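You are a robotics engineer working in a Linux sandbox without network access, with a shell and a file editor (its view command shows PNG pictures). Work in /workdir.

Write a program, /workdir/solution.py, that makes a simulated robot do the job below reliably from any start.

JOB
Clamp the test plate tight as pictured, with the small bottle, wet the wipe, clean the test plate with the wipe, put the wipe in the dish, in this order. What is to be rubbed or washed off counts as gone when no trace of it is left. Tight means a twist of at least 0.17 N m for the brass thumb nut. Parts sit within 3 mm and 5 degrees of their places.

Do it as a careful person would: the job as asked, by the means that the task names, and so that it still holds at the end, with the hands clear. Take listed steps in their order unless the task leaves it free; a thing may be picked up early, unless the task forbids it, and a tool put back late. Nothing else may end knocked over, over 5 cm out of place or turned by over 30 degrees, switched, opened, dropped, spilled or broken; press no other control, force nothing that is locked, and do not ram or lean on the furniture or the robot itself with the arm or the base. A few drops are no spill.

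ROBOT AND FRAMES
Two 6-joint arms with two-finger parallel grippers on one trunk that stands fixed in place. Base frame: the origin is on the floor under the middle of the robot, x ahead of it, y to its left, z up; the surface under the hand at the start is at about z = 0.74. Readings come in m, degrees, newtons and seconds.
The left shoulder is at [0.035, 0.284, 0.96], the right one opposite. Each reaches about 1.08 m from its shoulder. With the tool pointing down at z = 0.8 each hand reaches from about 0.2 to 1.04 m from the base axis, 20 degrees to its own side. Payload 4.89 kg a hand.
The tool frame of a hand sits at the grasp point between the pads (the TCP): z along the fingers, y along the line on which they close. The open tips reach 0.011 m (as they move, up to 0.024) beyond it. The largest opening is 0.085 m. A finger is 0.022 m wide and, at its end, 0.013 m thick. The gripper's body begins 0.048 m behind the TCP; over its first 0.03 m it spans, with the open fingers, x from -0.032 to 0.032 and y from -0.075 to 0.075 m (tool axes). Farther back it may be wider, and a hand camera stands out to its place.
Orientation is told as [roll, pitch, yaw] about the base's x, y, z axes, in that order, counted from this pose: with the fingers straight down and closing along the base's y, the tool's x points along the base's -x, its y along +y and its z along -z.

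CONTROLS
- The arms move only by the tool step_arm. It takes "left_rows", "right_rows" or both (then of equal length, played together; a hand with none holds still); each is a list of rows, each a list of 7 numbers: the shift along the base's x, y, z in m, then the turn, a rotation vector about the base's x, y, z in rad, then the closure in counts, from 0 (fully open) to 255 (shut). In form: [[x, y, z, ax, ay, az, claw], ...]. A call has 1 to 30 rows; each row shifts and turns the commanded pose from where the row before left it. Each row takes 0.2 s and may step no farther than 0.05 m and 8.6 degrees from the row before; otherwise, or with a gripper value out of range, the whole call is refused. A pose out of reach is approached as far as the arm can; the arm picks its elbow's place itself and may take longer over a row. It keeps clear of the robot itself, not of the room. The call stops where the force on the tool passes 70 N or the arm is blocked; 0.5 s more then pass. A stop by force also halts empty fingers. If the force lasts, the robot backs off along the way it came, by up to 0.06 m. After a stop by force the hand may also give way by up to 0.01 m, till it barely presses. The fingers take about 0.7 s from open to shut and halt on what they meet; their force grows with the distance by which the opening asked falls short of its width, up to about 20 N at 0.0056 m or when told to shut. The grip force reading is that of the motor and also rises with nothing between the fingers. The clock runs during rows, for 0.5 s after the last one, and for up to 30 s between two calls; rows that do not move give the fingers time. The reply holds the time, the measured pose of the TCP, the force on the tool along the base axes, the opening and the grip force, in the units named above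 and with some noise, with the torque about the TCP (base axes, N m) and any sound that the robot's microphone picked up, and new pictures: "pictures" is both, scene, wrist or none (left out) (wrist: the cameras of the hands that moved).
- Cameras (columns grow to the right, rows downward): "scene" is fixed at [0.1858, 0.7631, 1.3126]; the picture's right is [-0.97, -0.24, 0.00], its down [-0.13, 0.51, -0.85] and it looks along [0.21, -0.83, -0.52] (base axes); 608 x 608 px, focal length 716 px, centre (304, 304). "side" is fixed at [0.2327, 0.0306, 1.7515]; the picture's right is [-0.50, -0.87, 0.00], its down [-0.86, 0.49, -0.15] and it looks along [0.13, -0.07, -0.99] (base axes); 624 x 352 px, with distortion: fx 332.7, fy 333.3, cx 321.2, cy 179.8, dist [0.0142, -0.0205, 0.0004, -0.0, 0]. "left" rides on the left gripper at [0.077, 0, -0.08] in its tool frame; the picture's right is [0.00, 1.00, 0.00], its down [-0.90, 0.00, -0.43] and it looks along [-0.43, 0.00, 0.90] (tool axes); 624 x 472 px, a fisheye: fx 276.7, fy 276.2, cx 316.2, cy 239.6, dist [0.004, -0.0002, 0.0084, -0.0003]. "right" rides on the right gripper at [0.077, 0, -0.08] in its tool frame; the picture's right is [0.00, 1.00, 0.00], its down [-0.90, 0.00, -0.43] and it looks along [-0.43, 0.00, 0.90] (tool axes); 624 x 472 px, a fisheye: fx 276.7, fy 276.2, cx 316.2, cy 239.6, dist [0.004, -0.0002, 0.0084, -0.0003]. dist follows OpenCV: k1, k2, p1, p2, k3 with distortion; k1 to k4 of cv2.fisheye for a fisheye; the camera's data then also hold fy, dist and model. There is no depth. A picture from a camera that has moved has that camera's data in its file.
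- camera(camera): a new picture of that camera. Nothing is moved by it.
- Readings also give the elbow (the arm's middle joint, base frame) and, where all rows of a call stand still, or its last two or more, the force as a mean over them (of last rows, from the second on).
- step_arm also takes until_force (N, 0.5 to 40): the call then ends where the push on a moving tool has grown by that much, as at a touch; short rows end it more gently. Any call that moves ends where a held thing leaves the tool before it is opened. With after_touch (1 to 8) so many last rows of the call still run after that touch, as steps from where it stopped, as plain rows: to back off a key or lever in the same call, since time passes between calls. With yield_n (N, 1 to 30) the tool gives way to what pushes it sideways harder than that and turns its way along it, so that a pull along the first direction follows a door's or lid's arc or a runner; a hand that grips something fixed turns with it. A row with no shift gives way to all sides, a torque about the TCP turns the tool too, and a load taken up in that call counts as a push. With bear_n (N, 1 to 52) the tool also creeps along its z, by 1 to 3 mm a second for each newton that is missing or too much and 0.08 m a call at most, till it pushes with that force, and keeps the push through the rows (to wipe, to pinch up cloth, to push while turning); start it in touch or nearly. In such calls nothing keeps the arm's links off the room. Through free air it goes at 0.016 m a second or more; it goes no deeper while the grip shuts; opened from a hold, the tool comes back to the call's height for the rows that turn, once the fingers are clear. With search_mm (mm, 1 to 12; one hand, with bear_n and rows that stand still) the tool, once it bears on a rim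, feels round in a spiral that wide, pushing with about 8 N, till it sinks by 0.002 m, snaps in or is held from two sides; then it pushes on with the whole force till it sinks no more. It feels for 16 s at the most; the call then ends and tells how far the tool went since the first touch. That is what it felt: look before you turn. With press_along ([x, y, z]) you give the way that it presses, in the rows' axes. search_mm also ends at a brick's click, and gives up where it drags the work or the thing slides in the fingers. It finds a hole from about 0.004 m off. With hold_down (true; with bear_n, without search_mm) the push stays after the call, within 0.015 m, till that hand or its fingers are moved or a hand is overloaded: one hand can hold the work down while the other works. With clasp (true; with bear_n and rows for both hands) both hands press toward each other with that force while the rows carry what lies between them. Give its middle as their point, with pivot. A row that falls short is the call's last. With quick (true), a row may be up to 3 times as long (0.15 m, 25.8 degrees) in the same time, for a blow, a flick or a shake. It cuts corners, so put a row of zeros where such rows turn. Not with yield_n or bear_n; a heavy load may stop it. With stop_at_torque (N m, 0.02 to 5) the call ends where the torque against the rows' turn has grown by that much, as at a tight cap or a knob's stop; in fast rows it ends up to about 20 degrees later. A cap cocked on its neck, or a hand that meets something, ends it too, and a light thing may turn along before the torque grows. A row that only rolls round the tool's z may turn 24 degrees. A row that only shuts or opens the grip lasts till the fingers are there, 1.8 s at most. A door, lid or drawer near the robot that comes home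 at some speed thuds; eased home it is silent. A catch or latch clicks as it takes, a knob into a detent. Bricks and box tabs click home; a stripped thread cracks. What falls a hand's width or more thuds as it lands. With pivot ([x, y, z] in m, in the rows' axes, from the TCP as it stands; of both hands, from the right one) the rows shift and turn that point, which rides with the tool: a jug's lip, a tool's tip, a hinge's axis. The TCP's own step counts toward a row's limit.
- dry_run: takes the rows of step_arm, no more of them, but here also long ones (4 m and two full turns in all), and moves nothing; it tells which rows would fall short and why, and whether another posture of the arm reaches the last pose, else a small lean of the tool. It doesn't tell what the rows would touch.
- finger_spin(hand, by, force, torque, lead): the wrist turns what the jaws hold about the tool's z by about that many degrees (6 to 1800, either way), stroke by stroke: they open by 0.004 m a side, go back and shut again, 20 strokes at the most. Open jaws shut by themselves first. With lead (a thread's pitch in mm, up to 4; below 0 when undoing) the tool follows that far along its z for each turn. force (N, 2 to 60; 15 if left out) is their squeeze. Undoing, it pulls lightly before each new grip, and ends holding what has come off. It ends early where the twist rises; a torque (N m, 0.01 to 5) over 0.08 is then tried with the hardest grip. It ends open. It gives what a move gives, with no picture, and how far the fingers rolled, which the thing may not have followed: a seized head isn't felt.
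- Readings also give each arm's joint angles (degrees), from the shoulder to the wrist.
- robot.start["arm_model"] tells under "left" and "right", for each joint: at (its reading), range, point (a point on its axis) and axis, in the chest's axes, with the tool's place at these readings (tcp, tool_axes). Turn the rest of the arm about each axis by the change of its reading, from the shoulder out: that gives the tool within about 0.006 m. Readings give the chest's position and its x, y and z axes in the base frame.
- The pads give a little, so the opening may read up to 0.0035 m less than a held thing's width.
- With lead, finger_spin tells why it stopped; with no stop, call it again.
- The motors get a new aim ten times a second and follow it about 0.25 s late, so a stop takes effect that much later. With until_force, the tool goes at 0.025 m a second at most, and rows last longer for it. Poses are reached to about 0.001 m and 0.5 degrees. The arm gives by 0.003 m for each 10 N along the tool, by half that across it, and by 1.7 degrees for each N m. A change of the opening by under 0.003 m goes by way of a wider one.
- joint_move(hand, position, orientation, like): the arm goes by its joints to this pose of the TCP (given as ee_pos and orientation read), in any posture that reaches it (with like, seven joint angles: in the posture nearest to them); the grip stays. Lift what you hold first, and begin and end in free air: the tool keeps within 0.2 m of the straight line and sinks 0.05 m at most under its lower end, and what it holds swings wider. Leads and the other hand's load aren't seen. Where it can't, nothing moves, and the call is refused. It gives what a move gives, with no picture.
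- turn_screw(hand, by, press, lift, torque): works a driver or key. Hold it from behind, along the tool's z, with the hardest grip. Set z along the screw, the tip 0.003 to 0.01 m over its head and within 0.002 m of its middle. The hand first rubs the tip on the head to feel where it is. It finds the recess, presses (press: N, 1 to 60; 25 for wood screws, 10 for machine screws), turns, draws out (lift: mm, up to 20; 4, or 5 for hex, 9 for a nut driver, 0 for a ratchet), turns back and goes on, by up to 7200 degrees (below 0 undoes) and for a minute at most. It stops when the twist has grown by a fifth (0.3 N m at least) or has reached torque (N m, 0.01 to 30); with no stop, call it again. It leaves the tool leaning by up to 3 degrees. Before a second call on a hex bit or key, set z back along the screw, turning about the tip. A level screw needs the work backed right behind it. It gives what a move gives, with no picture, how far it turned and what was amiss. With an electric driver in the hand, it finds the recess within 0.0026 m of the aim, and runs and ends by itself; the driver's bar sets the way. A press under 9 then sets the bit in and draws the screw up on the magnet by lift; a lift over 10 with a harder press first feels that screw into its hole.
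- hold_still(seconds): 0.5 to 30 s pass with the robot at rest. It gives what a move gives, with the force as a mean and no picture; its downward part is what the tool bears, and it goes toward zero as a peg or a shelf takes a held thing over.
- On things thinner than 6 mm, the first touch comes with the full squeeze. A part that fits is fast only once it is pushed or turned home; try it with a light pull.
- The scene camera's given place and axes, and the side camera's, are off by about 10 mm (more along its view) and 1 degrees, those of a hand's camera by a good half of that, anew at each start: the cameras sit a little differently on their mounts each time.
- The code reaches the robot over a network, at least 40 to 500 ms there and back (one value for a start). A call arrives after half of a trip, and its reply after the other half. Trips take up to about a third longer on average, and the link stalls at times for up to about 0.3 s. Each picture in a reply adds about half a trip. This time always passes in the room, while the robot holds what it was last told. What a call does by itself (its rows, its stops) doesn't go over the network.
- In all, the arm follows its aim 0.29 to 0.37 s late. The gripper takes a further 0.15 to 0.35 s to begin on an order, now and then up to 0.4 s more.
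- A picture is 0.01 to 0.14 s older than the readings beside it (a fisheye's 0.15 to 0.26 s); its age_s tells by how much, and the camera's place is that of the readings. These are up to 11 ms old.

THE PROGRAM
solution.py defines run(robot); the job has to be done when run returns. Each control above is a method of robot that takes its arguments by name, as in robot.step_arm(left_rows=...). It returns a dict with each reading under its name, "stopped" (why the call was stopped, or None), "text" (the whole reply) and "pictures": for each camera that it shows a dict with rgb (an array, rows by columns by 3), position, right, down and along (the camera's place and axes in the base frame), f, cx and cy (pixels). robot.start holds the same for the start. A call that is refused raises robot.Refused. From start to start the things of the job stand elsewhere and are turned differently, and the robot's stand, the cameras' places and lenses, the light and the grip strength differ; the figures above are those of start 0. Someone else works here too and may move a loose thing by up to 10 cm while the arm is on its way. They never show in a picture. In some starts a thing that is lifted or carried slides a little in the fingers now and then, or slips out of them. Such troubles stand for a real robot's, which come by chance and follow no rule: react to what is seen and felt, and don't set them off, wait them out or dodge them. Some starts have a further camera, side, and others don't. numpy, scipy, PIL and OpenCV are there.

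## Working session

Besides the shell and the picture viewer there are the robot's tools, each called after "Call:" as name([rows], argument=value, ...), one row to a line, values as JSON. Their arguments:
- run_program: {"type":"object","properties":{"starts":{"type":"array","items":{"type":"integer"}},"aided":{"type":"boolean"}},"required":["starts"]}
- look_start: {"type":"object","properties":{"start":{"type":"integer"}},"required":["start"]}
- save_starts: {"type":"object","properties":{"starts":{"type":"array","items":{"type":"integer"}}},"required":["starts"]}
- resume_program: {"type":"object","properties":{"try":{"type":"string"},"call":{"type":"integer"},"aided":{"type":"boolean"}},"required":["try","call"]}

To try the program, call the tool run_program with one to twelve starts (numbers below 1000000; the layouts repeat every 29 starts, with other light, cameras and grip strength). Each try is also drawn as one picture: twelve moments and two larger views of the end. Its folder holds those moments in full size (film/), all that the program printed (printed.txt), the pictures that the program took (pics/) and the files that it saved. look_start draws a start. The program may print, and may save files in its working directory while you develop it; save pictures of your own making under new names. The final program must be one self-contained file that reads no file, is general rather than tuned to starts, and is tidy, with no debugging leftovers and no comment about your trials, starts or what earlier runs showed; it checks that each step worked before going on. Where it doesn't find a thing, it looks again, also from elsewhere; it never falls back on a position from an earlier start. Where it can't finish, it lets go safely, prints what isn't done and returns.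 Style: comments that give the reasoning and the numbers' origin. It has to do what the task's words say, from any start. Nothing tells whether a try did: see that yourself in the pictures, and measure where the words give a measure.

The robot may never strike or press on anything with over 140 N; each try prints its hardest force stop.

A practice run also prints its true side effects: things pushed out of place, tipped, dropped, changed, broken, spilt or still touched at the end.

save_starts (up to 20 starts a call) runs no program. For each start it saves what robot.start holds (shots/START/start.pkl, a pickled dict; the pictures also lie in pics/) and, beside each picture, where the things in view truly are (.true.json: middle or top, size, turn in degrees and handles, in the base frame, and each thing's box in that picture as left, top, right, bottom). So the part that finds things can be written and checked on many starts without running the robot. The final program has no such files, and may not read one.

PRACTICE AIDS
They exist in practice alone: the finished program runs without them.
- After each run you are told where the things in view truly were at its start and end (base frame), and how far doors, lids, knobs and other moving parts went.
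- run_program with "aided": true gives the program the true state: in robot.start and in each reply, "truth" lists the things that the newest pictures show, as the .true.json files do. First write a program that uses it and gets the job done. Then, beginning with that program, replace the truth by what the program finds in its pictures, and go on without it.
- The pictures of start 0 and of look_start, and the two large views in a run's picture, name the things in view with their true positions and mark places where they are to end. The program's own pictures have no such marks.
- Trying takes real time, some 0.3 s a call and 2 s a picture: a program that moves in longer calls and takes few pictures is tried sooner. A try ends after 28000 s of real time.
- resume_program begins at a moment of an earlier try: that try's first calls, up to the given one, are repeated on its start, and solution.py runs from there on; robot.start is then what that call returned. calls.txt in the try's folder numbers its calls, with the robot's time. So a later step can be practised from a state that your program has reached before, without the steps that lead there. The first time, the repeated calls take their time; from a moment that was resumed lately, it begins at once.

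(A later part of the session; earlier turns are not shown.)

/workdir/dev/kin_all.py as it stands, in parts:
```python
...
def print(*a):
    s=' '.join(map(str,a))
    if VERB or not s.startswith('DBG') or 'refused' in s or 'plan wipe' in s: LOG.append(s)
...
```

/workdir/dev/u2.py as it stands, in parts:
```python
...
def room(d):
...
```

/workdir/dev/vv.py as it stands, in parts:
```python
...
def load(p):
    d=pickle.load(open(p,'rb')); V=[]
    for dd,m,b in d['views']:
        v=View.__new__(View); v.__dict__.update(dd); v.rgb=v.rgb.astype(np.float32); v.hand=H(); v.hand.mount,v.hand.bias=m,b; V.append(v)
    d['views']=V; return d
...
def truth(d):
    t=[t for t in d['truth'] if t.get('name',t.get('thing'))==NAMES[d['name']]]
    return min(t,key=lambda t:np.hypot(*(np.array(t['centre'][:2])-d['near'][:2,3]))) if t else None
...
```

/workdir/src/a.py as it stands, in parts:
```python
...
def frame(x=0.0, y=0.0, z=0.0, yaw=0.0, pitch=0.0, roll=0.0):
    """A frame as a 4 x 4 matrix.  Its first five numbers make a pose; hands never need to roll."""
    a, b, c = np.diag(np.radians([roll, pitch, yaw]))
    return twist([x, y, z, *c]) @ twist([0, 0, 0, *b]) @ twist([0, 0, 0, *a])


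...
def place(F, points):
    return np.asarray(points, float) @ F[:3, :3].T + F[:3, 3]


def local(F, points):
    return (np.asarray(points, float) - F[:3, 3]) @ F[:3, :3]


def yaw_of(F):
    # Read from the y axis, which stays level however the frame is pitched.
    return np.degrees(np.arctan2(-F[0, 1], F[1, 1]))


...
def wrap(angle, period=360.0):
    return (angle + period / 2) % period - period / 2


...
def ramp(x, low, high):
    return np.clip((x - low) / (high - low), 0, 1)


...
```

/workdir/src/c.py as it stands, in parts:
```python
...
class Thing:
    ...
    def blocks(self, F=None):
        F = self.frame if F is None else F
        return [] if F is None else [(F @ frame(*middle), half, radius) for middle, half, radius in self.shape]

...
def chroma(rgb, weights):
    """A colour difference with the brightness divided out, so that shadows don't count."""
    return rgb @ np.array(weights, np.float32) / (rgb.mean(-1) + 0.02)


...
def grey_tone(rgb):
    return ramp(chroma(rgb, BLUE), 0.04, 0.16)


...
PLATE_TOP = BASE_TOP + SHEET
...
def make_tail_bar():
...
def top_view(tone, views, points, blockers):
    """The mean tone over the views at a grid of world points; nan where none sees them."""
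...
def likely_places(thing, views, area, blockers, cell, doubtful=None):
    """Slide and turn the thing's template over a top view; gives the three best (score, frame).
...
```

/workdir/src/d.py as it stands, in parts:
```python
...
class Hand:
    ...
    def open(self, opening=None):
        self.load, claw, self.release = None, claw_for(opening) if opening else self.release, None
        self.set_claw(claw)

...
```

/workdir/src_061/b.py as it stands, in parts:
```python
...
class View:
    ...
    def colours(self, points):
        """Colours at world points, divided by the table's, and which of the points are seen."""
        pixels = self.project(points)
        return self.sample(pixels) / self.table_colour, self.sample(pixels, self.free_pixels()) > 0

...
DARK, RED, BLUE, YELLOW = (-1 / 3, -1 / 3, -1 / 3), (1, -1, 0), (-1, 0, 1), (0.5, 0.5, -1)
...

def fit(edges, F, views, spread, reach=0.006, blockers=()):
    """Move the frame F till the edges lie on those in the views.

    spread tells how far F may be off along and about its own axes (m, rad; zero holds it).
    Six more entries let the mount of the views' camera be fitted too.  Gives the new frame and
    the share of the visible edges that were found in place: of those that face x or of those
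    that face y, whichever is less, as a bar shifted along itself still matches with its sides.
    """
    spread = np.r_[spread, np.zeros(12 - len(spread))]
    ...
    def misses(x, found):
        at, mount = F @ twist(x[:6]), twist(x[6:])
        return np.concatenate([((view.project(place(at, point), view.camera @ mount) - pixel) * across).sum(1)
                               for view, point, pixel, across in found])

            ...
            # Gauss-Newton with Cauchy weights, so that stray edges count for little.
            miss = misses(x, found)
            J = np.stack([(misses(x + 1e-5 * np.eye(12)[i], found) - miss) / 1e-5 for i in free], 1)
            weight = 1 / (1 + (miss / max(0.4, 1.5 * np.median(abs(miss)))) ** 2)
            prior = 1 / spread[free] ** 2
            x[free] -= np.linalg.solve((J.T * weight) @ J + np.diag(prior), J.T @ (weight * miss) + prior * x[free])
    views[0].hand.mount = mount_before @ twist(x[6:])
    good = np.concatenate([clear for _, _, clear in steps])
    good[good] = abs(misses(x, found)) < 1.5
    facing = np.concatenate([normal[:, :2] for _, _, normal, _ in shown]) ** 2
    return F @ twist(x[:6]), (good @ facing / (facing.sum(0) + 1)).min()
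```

View /workdir/pics/m.png

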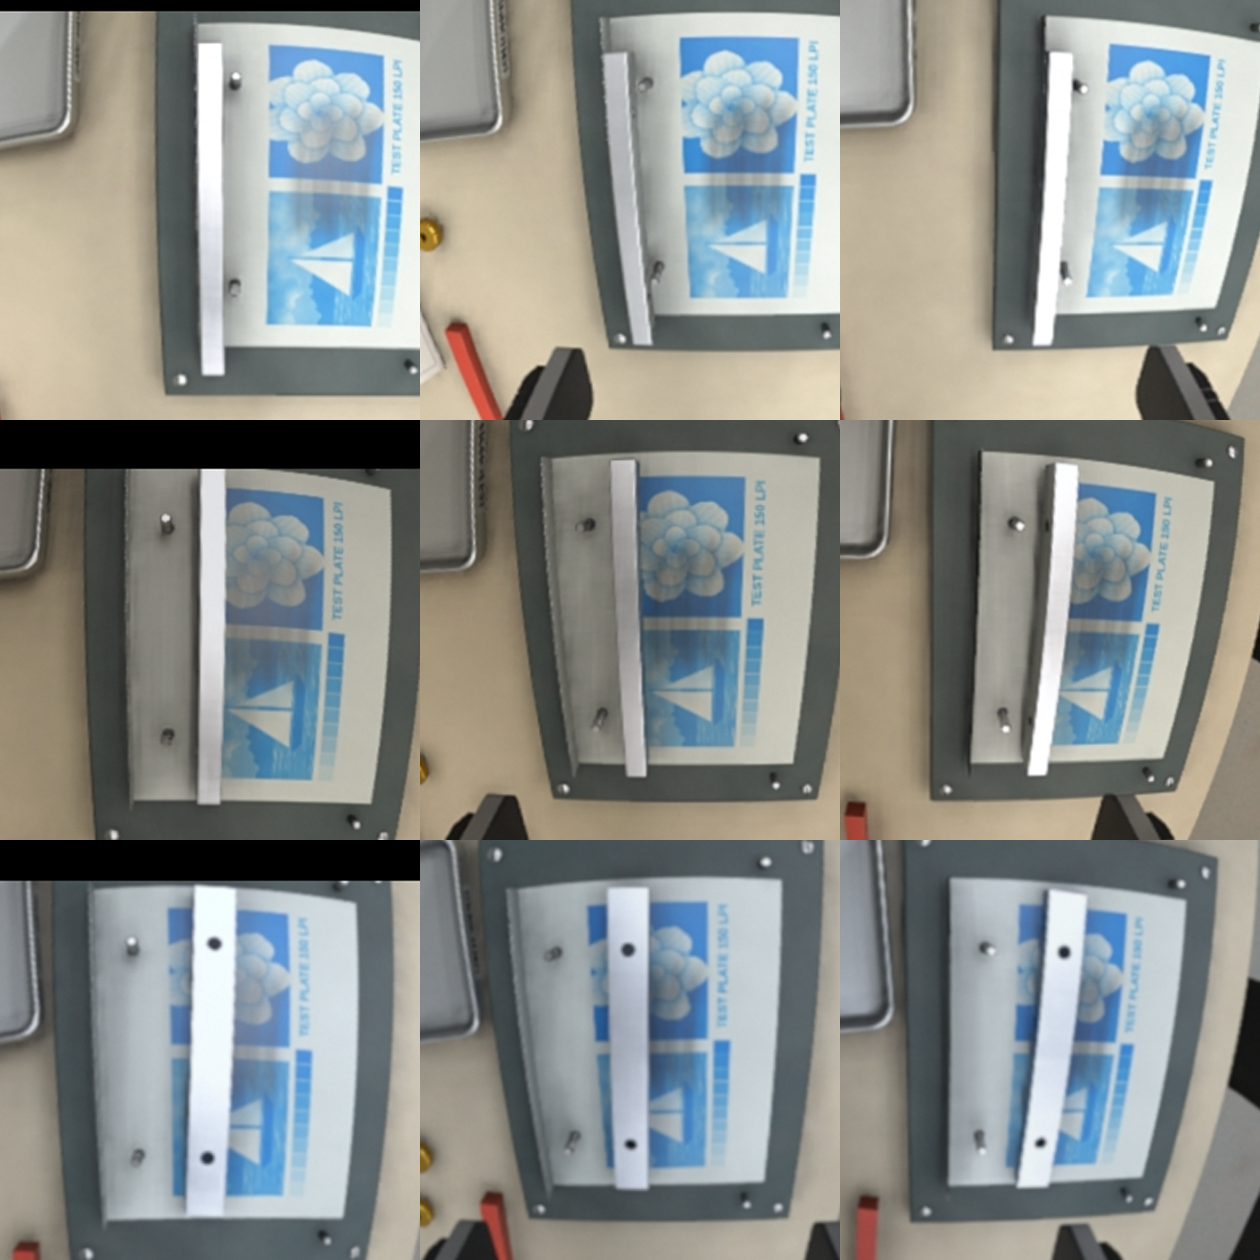

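```bash
cd /workdir; cat > dev/u4.py <<'E'
import sys
exec(open('/workdir/dev/u2.py').read().split("if __name__=='__main__':\n  for")[0])
def feat(v,pts):
    c,seen=v.colours(pts[None]); c=c[seen]
    if len(c)<3: return '      -      '
    return f"{np.median(chroma(c,(0.5,-1,0.5))):+.3f}/{np.median(chroma(c,BLUE)):.2f}/{np.median(c.mean(-1)):.1f}"
for p in sys.argv[1:]:
    d=load(p); t=truth(d)
    if d['name']!='silver bar' or not t: continue
    F=frame(*t['centre'],t['yaw']); h=0.011 if t['tilt']==90 else 0.0065
    for v in d['views'][:3:2]:
        s=np.linspace(-0.045,0.045,20)
        print(p[5:21],'bar',feat(v,place(F,np.c_[s,0*s,0*s+h])),'plate',feat(v,place(d['base'],np.c_[0*s-0.062,s,0*s+PLATE_TOP])),'print',feat(v,place(d['base'],np.c_[0*s-0.02,s*1.8,0*s+PLATE_TOP])),'base',feat(v,place(d['base'],np.c_[s,0*s-0.12,0*s+PLATE_TOP])))
E
python3 dev/u4.py runs/059_start1/views_94.pkl runs/059_start6/views_91.pkl runs/059_start2/views_101.pkl runs/059_start13/views_91.pkl runs/059_start19/views_94.pkl runs/059_start8/views_92.pkl runs/059_start14/views_98.pkl runs/062_start35/views_180.pkl runs/062_start38/views_223.pkl runs/060_start88/views_83.pkl
```

```text
059_start1/views bar +0.048/0.24/1.3 plate +0.022/0.20/1.3 print +0.033/0.71/0.9 base       -      
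059_start1/views bar +0.044/0.21/1.4 plate +0.022/0.20/1.3 print +0.037/0.80/0.9 base -0.004/0.27/0.6
059_start6/views bar +0.045/0.24/1.3 plate +0.014/0.20/1.3 print +0.032/0.70/0.9 base       -      
059_start6/views bar +0.039/0.22/1.5 plate +0.013/0.20/1.3 print +0.033/0.82/0.9 base -0.001/0.27/0.6
059_start2/views bar +0.046/0.24/1.2 plate       -       print -0.005/0.86/0.9 base       -      
059_start2/views bar       -       plate       -       print       -       base       -      
059_start13/view bar +0.047/0.23/1.0 plate +0.014/0.20/1.3 print +0.033/0.66/0.9 base       -      
059_start13/view bar +0.036/0.27/1.3 plate +0.012/0.22/1.3 print +0.033/0.80/0.9 base -0.002/0.25/0.6
059_start19/view bar +0.051/0.25/1.0 plate       -       print +0.046/0.90/0.9 base       -      
059_start19/view bar +0.041/0.25/1.5 plate +0.018/0.20/1.3 print +0.038/0.77/0.9 base       -      
059_start8/views bar +0.051/0.25/1.0 plate       -       print       -       base       -      
059_start8/views bar +0.011/0.13/1.5 plate +0.017/0.20/1.3 print +0.042/0.96/0.9 base       -      
059_start14/view bar +0.049/0.24/1.4 plate +0.019/0.20/1.2 print +0.031/1.02/0.8 base       -      
059_start14/view bar +0.044/0.19/1.4 plate +0.022/0.20/1.2 print +0.032/0.75/0.8 base       -      
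062_start35/view bar +0.059/0.29/1.6 plate +0.018/0.20/1.3 print +0.044/0.69/0.9 base       -      
062_start35/view bar +0.059/0.28/1.5 plate +0.018/0.20/1.3 print +0.039/0.82/0.9 base -0.000/0.26/0.6
062_start38/view bar +0.018/0.17/1.5 plate +0.017/0.19/1.4 print +0.037/0.68/0.9 base       -      
062_start38/view bar +0.039/0.22/1.5 plate +0.016/0.19/1.4 print +0.034/0.84/0.9 base -0.002/0.28/0.6
060_start88/view bar +0.044/0.24/1.0 plate       -       print       -       base       -      
060_start88/view bar +0.047/0.25/1.3 plate       -       print +0.034/1.14/0.8 base       -      
```

```bash
cd /workdir; cat > dev/u3.py <<'E'
import sys
exec(open('/workdir/dev/u2.py').read().split("if __name__=='__main__':\n  for")[0])
def silver_tone(rgb):
    return grey_tone(rgb)*ramp(chroma(rgb,(0.5,-1,0.5)),0.018,0.036)*(1-ramp(chroma(rgb,BLUE),0.33,0.5))
ims=[]
for p in sys.argv[2:]:
    d=load(p); t=truth(d)
    if d['name']!='silver bar' or not t: continue
    for v in d['views']:
        blue=v.rgb[...,2:]; tc=v.table_colour
        v.rgb[...,:2]-=ramp(blue,245,254)*np.maximum(v.rgb[...,:2]-blue*np.array([0.84,0.88])*tc[:2]/tc[2],0)
    r,th=room(d); t0=time.time(); out=[]
    for posture,m in th.models.items():
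        m.tone=silver_tone
        for level in (0,PLATE_TOP,0.03):
            for s,F in likely_places(m,d['views'],(d['near']@frame(z=level),(-0.2,0.2),(-0.2,0.2)),r.bottle.blocks(),0.004):
                e=local(F,t['centre'])*1e3
                out.append((round(float(s),2),posture[-4:],level,round(e[0]),round(e[1]),round(wrap(yaw_of(F)-t['yaw'],180))))
    out.sort(reverse=True)
    good=[(i,*o) for i,o in enumerate(out) if abs(o[3])<9 and abs(o[4])<6 and abs(o[5])<5]
    print(p[5:],t['tilt'],'best',out[0],good[:2],f'{time.time()-t0:.0f}s',flush=True)
    x,y=np.mgrid[-0.15:0.15:0.002,-0.15:0.15:0.002]
    ims.append(np.nan_to_num(top_view(silver_tone,d['views'],place(frame(*t['centre']),np.stack([x,y,0*x+0.005],-1)),[]),nan=0.3))
cv2.imwrite(sys.argv[1],np.hstack(ims)*255)
E
(OMP_NUM_THREADS=1 python3 dev/u3.py /tmp/a.png $(cat /tmp/A) > /tmp/o1 2>&1 &  OMP_NUM_THREADS=1 python3 dev/u3.py /tmp/b.png $(cat /tmp/B) > /tmp/o2 2>&1; wait); cat /tmp/o1 /tmp/o2; python3 -c "
import cv2,numpy as np
cv2.imwrite('/workdir/pics/m.png',np.vstack([cv2.imread('/tmp/a.png'),cv2.imread('/tmp/b.png')]))"
```

```text
059_start1/views_94.pkl 90 best (0.86, 'side', 0.03, 0, -1, 0) [(0, 0.86, 'side', 0.03, 0, -1, 0), (1, 0.75, 'side', 0.0166, 0, -1, 0)] 8s
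059_start6/views_91.pkl 90 best (0.78, 'side', 0.0166, -1, 1, 0) [(0, 0.78, 'side', 0.0166, -1, 1, 0), (1, 0.71, 'side', 0.03, 3, 1, 0)] 9s
059_start6/views_132.pkl 90 best (0.12, 'side', 0.03, 353, -352, -78) [] 9s
059_start2/views_101.pkl 90 best (0.5, 'side', 0.0166, -1, 2, -1) [(0, 0.5, 'side', 0.0166, -1, 2, -1), (1, 0.47, 'side', 0, 2, 0, -1)] 9s
059_start13/views_91.pkl 9 best (0.86, 'ight', 0.03, 4, 1, 1) [(0, 0.86, 'ight', 0.03, 4, 1, 1), (1, 0.86, 'ight', 0.0166, 0, 1, 1)] 10s
059_start19/views_94.pkl 5 best (0.87, 'ight', 0, 0, 1, -1) [(0, 0.87, 'ight', 0, 0, 1, -1), (1, 0.77, 'ight', 0.0166, -8, 1, -1)] 14s
062_start35/views_180.pkl 90 best (0.83, 'side', 0.03, 0, 1, 0) [(0, 0.83, 'side', 0.03, 0, 1, 0), (1, 0.78, 'side', 0.0166, 0, 1, 0)] 11s
[ WARN:0@71.692] global loadsave.cpp:1063 imwrite_ Unsupported depth image for selected encoder is fallbacked to CV_8U.
062_start35/views_199.pkl 180 best (0.85, 'ight', 0.03, 0, 0, 0) [(0, 0.85, 'ight', 0.03, 0, 0, 0), (1, 0.82, 'ight', 0.0166, 0, 0, 0)] 9s
062_start35/views_218.pkl 0 best (0.77, 'ight', 0.0166, 0, 1, -2) [(0, 0.77, 'ight', 0.0166, 0, 1, -2), (1, 0.75, 'ight', 0.03, 0, 1, -2)] 9s
062_start35/views_237.pkl 90 best (0.76, 'side', 0.0166, 3, -1, -1) [(0, 0.76, 'side', 0.0166, 3, -1, -1), (1, 0.69, 'side', 0.03, 3, -1, -1)] 9s
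062_start38/views_185.pkl 90 best (0.63, 'side', 0.0166, 2, -2, 1) [(0, 0.63, 'side', 0.0166, 2, -2, 1), (1, 0.58, 'side', 0.03, -2, -2, 1)] 9s
062_start38/views_204.pkl 180 best (0.79, 'ight', 0.03, 1, 0, -2) [(0, 0.79, 'ight', 0.03, 1, 0, -2), (1, 0.78, 'ight', 0.0166, 1, 0, -2)] 10s
062_start38/views_223.pkl 0 best (0.81, 'ight', 0.0166, -1, -1, 2) [(0, 0.81, 'ight', 0.0166, -1, -1, 2), (1, 0.75, 'ight', 0.03, 3, -1, 2)] 11s
062_start38/views_242.pkl 90 best (0.74, 'side', 0.0166, 0, 0, 1) [(0, 0.74, 'side', 0.0166, 0, 0, 1), (1, 0.73, 'side', 0.03, 0, 0, 1)] 13s
[ WARN:0@70.850] global loadsave.cpp:1063 imwrite_ Unsupported depth image for selected encoder is fallbacked to CV_8U.
```

View /workdir/pics/m.png

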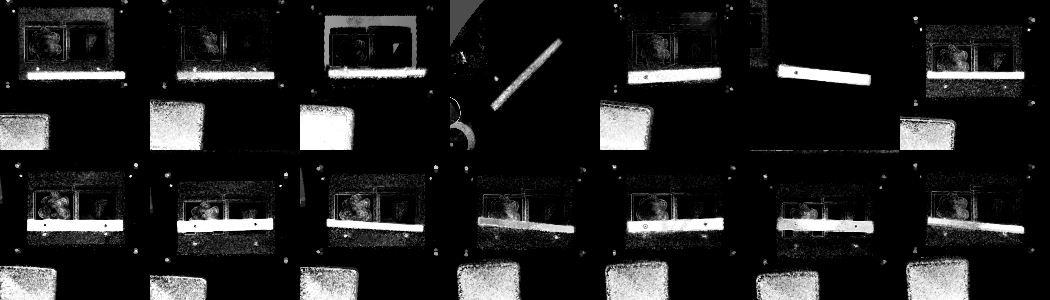

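```bash
cd /workdir; cat > dev/u5.py <<'E'
import sys
exec(open('/workdir/dev/u2.py').read().split("if __name__=='__main__':\n  for")[0])
src=open('/workdir/src/b.py').read(); src=src[src.index('def fit('):].replace('def fit(','def fit2(').replace('good[good] = abs(misses(x, found)) < 1.5','m=np.full(len(good),9.0); m[good]=abs(misses(x, found)); good=m<1.5').replace('(good @ facing / (facing.sum(0) + 1)).min()','(good @ facing / (facing.sum(0) + 1)), np.exp(-(m/0.7)**2) @ facing/(facing.sum(0)+1)')
exec(src)
for p in sys.argv[1:]:
    d=load(p); t=truth(d)
    if d['name']!='red bar' or not t: continue
    s=f"{p[5:]:28s}{t['tilt']:4d}"; th=make_tail_bar(); 
    for roll in (0.1,0):
        s+=' ||'
        for posture in ('upright','on its side'):
            m=th.models[posture]; F=frame(*t['centre'],t['yaw'])@frame(z=-m.size[2]/2)
            if 45<t['tilt']<135: F=frame(*t['centre'],t['yaw'])@frame(z=-m.size[2]/2)
            for reach in (0.008,0.003):
                F,q,soft=fit2(m.edges,F,d['views'],[0.01,0.01,0.005,roll,0.1,0.1],reach)
            s+=f" {posture[-4:]} {q[0]:.2f} {q[1]:.2f} s{soft[1]:.2f}"
    print(s,flush=True)
E
OMP_NUM_THREADS=1 python3 dev/u5.py $(cat /tmp/l)
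```

```text
059_start1/views_155.pkl       0 || ight 0.98 0.81 s0.67 side 0.82 0.85 s0.55 || ight 0.98 0.85 s0.62 side 0.33 0.96 s0.53
059_start13/views_127.pkl      0 || ight 0.98 0.98 s0.67 side 0.98 0.69 s0.52 || ight 0.98 0.92 s0.67 side 0.98 0.81 s0.40
059_start14/views_142.pkl      0 || ight 0.98 1.00 s0.87 side 0.98 0.83 s0.70 || ight 0.98 1.00 s0.66 side 0.98 0.78 s0.50
059_start19/views_136.pkl     80 || ight 0.98 0.83 s0.63 side 0.98 1.00 s0.84 || ight 0.82 0.73 s0.52 side 0.98 0.63 s0.43
059_start19/views_168.pkl     90 || ight 0.69 0.83 s0.50 side 0.98 0.99 s0.82 || ight 0.98 0.50 s0.45 side 0.98 0.97 s0.66
059_start2/views_137.pkl       0 || ight 0.98 1.00 s0.95 side 0.98 1.00 s0.95 || ight 0.98 1.00 s0.86 side 0.98 0.98 s0.34
059_start27/views_143.pkl      0 || ight 0.98 0.99 s0.89 side 0.98 0.99 s0.73 || ight 0.98 0.99 s0.72 side 0.98 0.66 s0.61
059_start6/views_151.pkl       0 || ight 0.98 0.92 s0.70 side 0.98 0.66 s0.59 || ight 0.98 0.88 s0.69 side 0.98 0.66 s0.53
059_start6/views_167.pkl       0 || ight 0.98 0.83 s0.71 side 0.39 0.92 s0.64 || ight 0.98 0.83 s0.60 side 0.39 0.83 s0.52
059_start8/views_139.pkl       0 || ight 0.98 0.87 s0.71 side 0.66 0.79 s0.54 || ight 0.98 0.92 s0.64 side 0.66 0.68 s0.42
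060_start104/views_163.pkl    90 || ight 0.98 0.59 s0.50 side 0.98 0.97 s0.88 || ight 0.98 0.50 s0.48 side 0.98 0.94 s0.76
060_start93/views_146.pkl      0 || ight 0.98 0.92 s0.79 side 0.98 0.75 s0.73 || ight 0.98 0.97 s0.69 side 0.98 0.61 s0.40
061_start35/views_101.pkl     90 || ight 0.98 0.54 s0.34 side 0.98 0.83 s0.69 || ight 0.98 0.48 s0.34 side 0.98 0.83 s0.45
061_start35/views_81.pkl     180 || ight 0.98 0.83 s0.58 side 0.98 0.68 s0.40 || ight 0.98 0.84 s0.58 side 0.98 0.80 s0.29
061_start88/views_102.pkl    180 || ight 0.98 0.83 s0.65 side 0.98 0.70 s0.48 || ight 0.98 0.83 s0.63 side 0.98 0.80 s0.36
061_start88/views_122.pkl      0 || ight 0.98 0.84 s0.69 side 0.98 0.70 s0.48 || ight 0.98 0.84 s0.69 side 0.98 0.79 s0.37
061_start88/views_142.pkl    180 || ight 0.98 0.83 s0.74 side 0.98 0.72 s0.49 || ight 0.98 0.84 s0.74 side 0.98 0.72 s0.40
061_start88/views_159.pkl     90 || ight 0.98 0.63 s0.49 side 0.98 0.88 s0.66 || ight 0.98 0.49 s0.30 side 0.98 0.88 s0.66
062_start35/views_110.pkl     90 || ight 0.98 0.60 s0.51 side 0.98 0.83 s0.69 || ight 0.98 0.43 s0.32 side 0.98 0.77 s0.57
062_start35/views_129.pkl      0 || ight 0.98 0.86 s0.66 side 0.98 0.68 s0.44 || ight 0.98 0.86 s0.65 side 0.98 0.71 s0.43
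062_start35/views_148.pkl     90 || ight 0.98 0.60 s0.53 side 0.98 0.83 s0.67 || ight 0.98 0.45 s0.32 side 0.98 0.76 s0.54
062_start35/views_72.pkl      90 || ight 0.78 0.61 s0.45 side 0.98 0.84 s0.67 || ight 0.98 0.49 s0.43 side 0.98 0.83 s0.67
062_start35/views_91.pkl     180 || ight 0.98 0.83 s0.57 side 0.98 0.72 s0.43 || ight 0.98 0.86 s0.55 side 0.98 0.70 s0.42
062_start38/views_115.pkl     90 || ight 0.98 0.67 s0.63 side 0.98 0.69 s0.57 || ight 0.98 0.46 s0.32 side 0.98 0.70 s0.57
062_start38/views_134.pkl      0 || ight 0.98 0.83 s0.67 side 0.98 0.76 s0.50 || ight 0.98 0.87 s0.60 side 0.98 0.76 s0.46
062_start38/views_153.pkl     90 || ight 0.98 0.67 s0.61 side 0.98 0.69 s0.58 || ight 0.98 0.44 s0.30 side 0.98 0.69 s0.58
062_start38/views_77.pkl      90 || ight 0.98 0.58 s0.44 side 0.98 0.83 s0.64 || ight 0.98 0.45 s0.29 side 0.98 0.90 s0.62
062_start38/views_96.pkl     180 || ight 0.98 0.84 s0.70 side 0.98 0.74 s0.49 || ight 0.98 0.84 s0.64 side 0.98 0.72 s0.47
```

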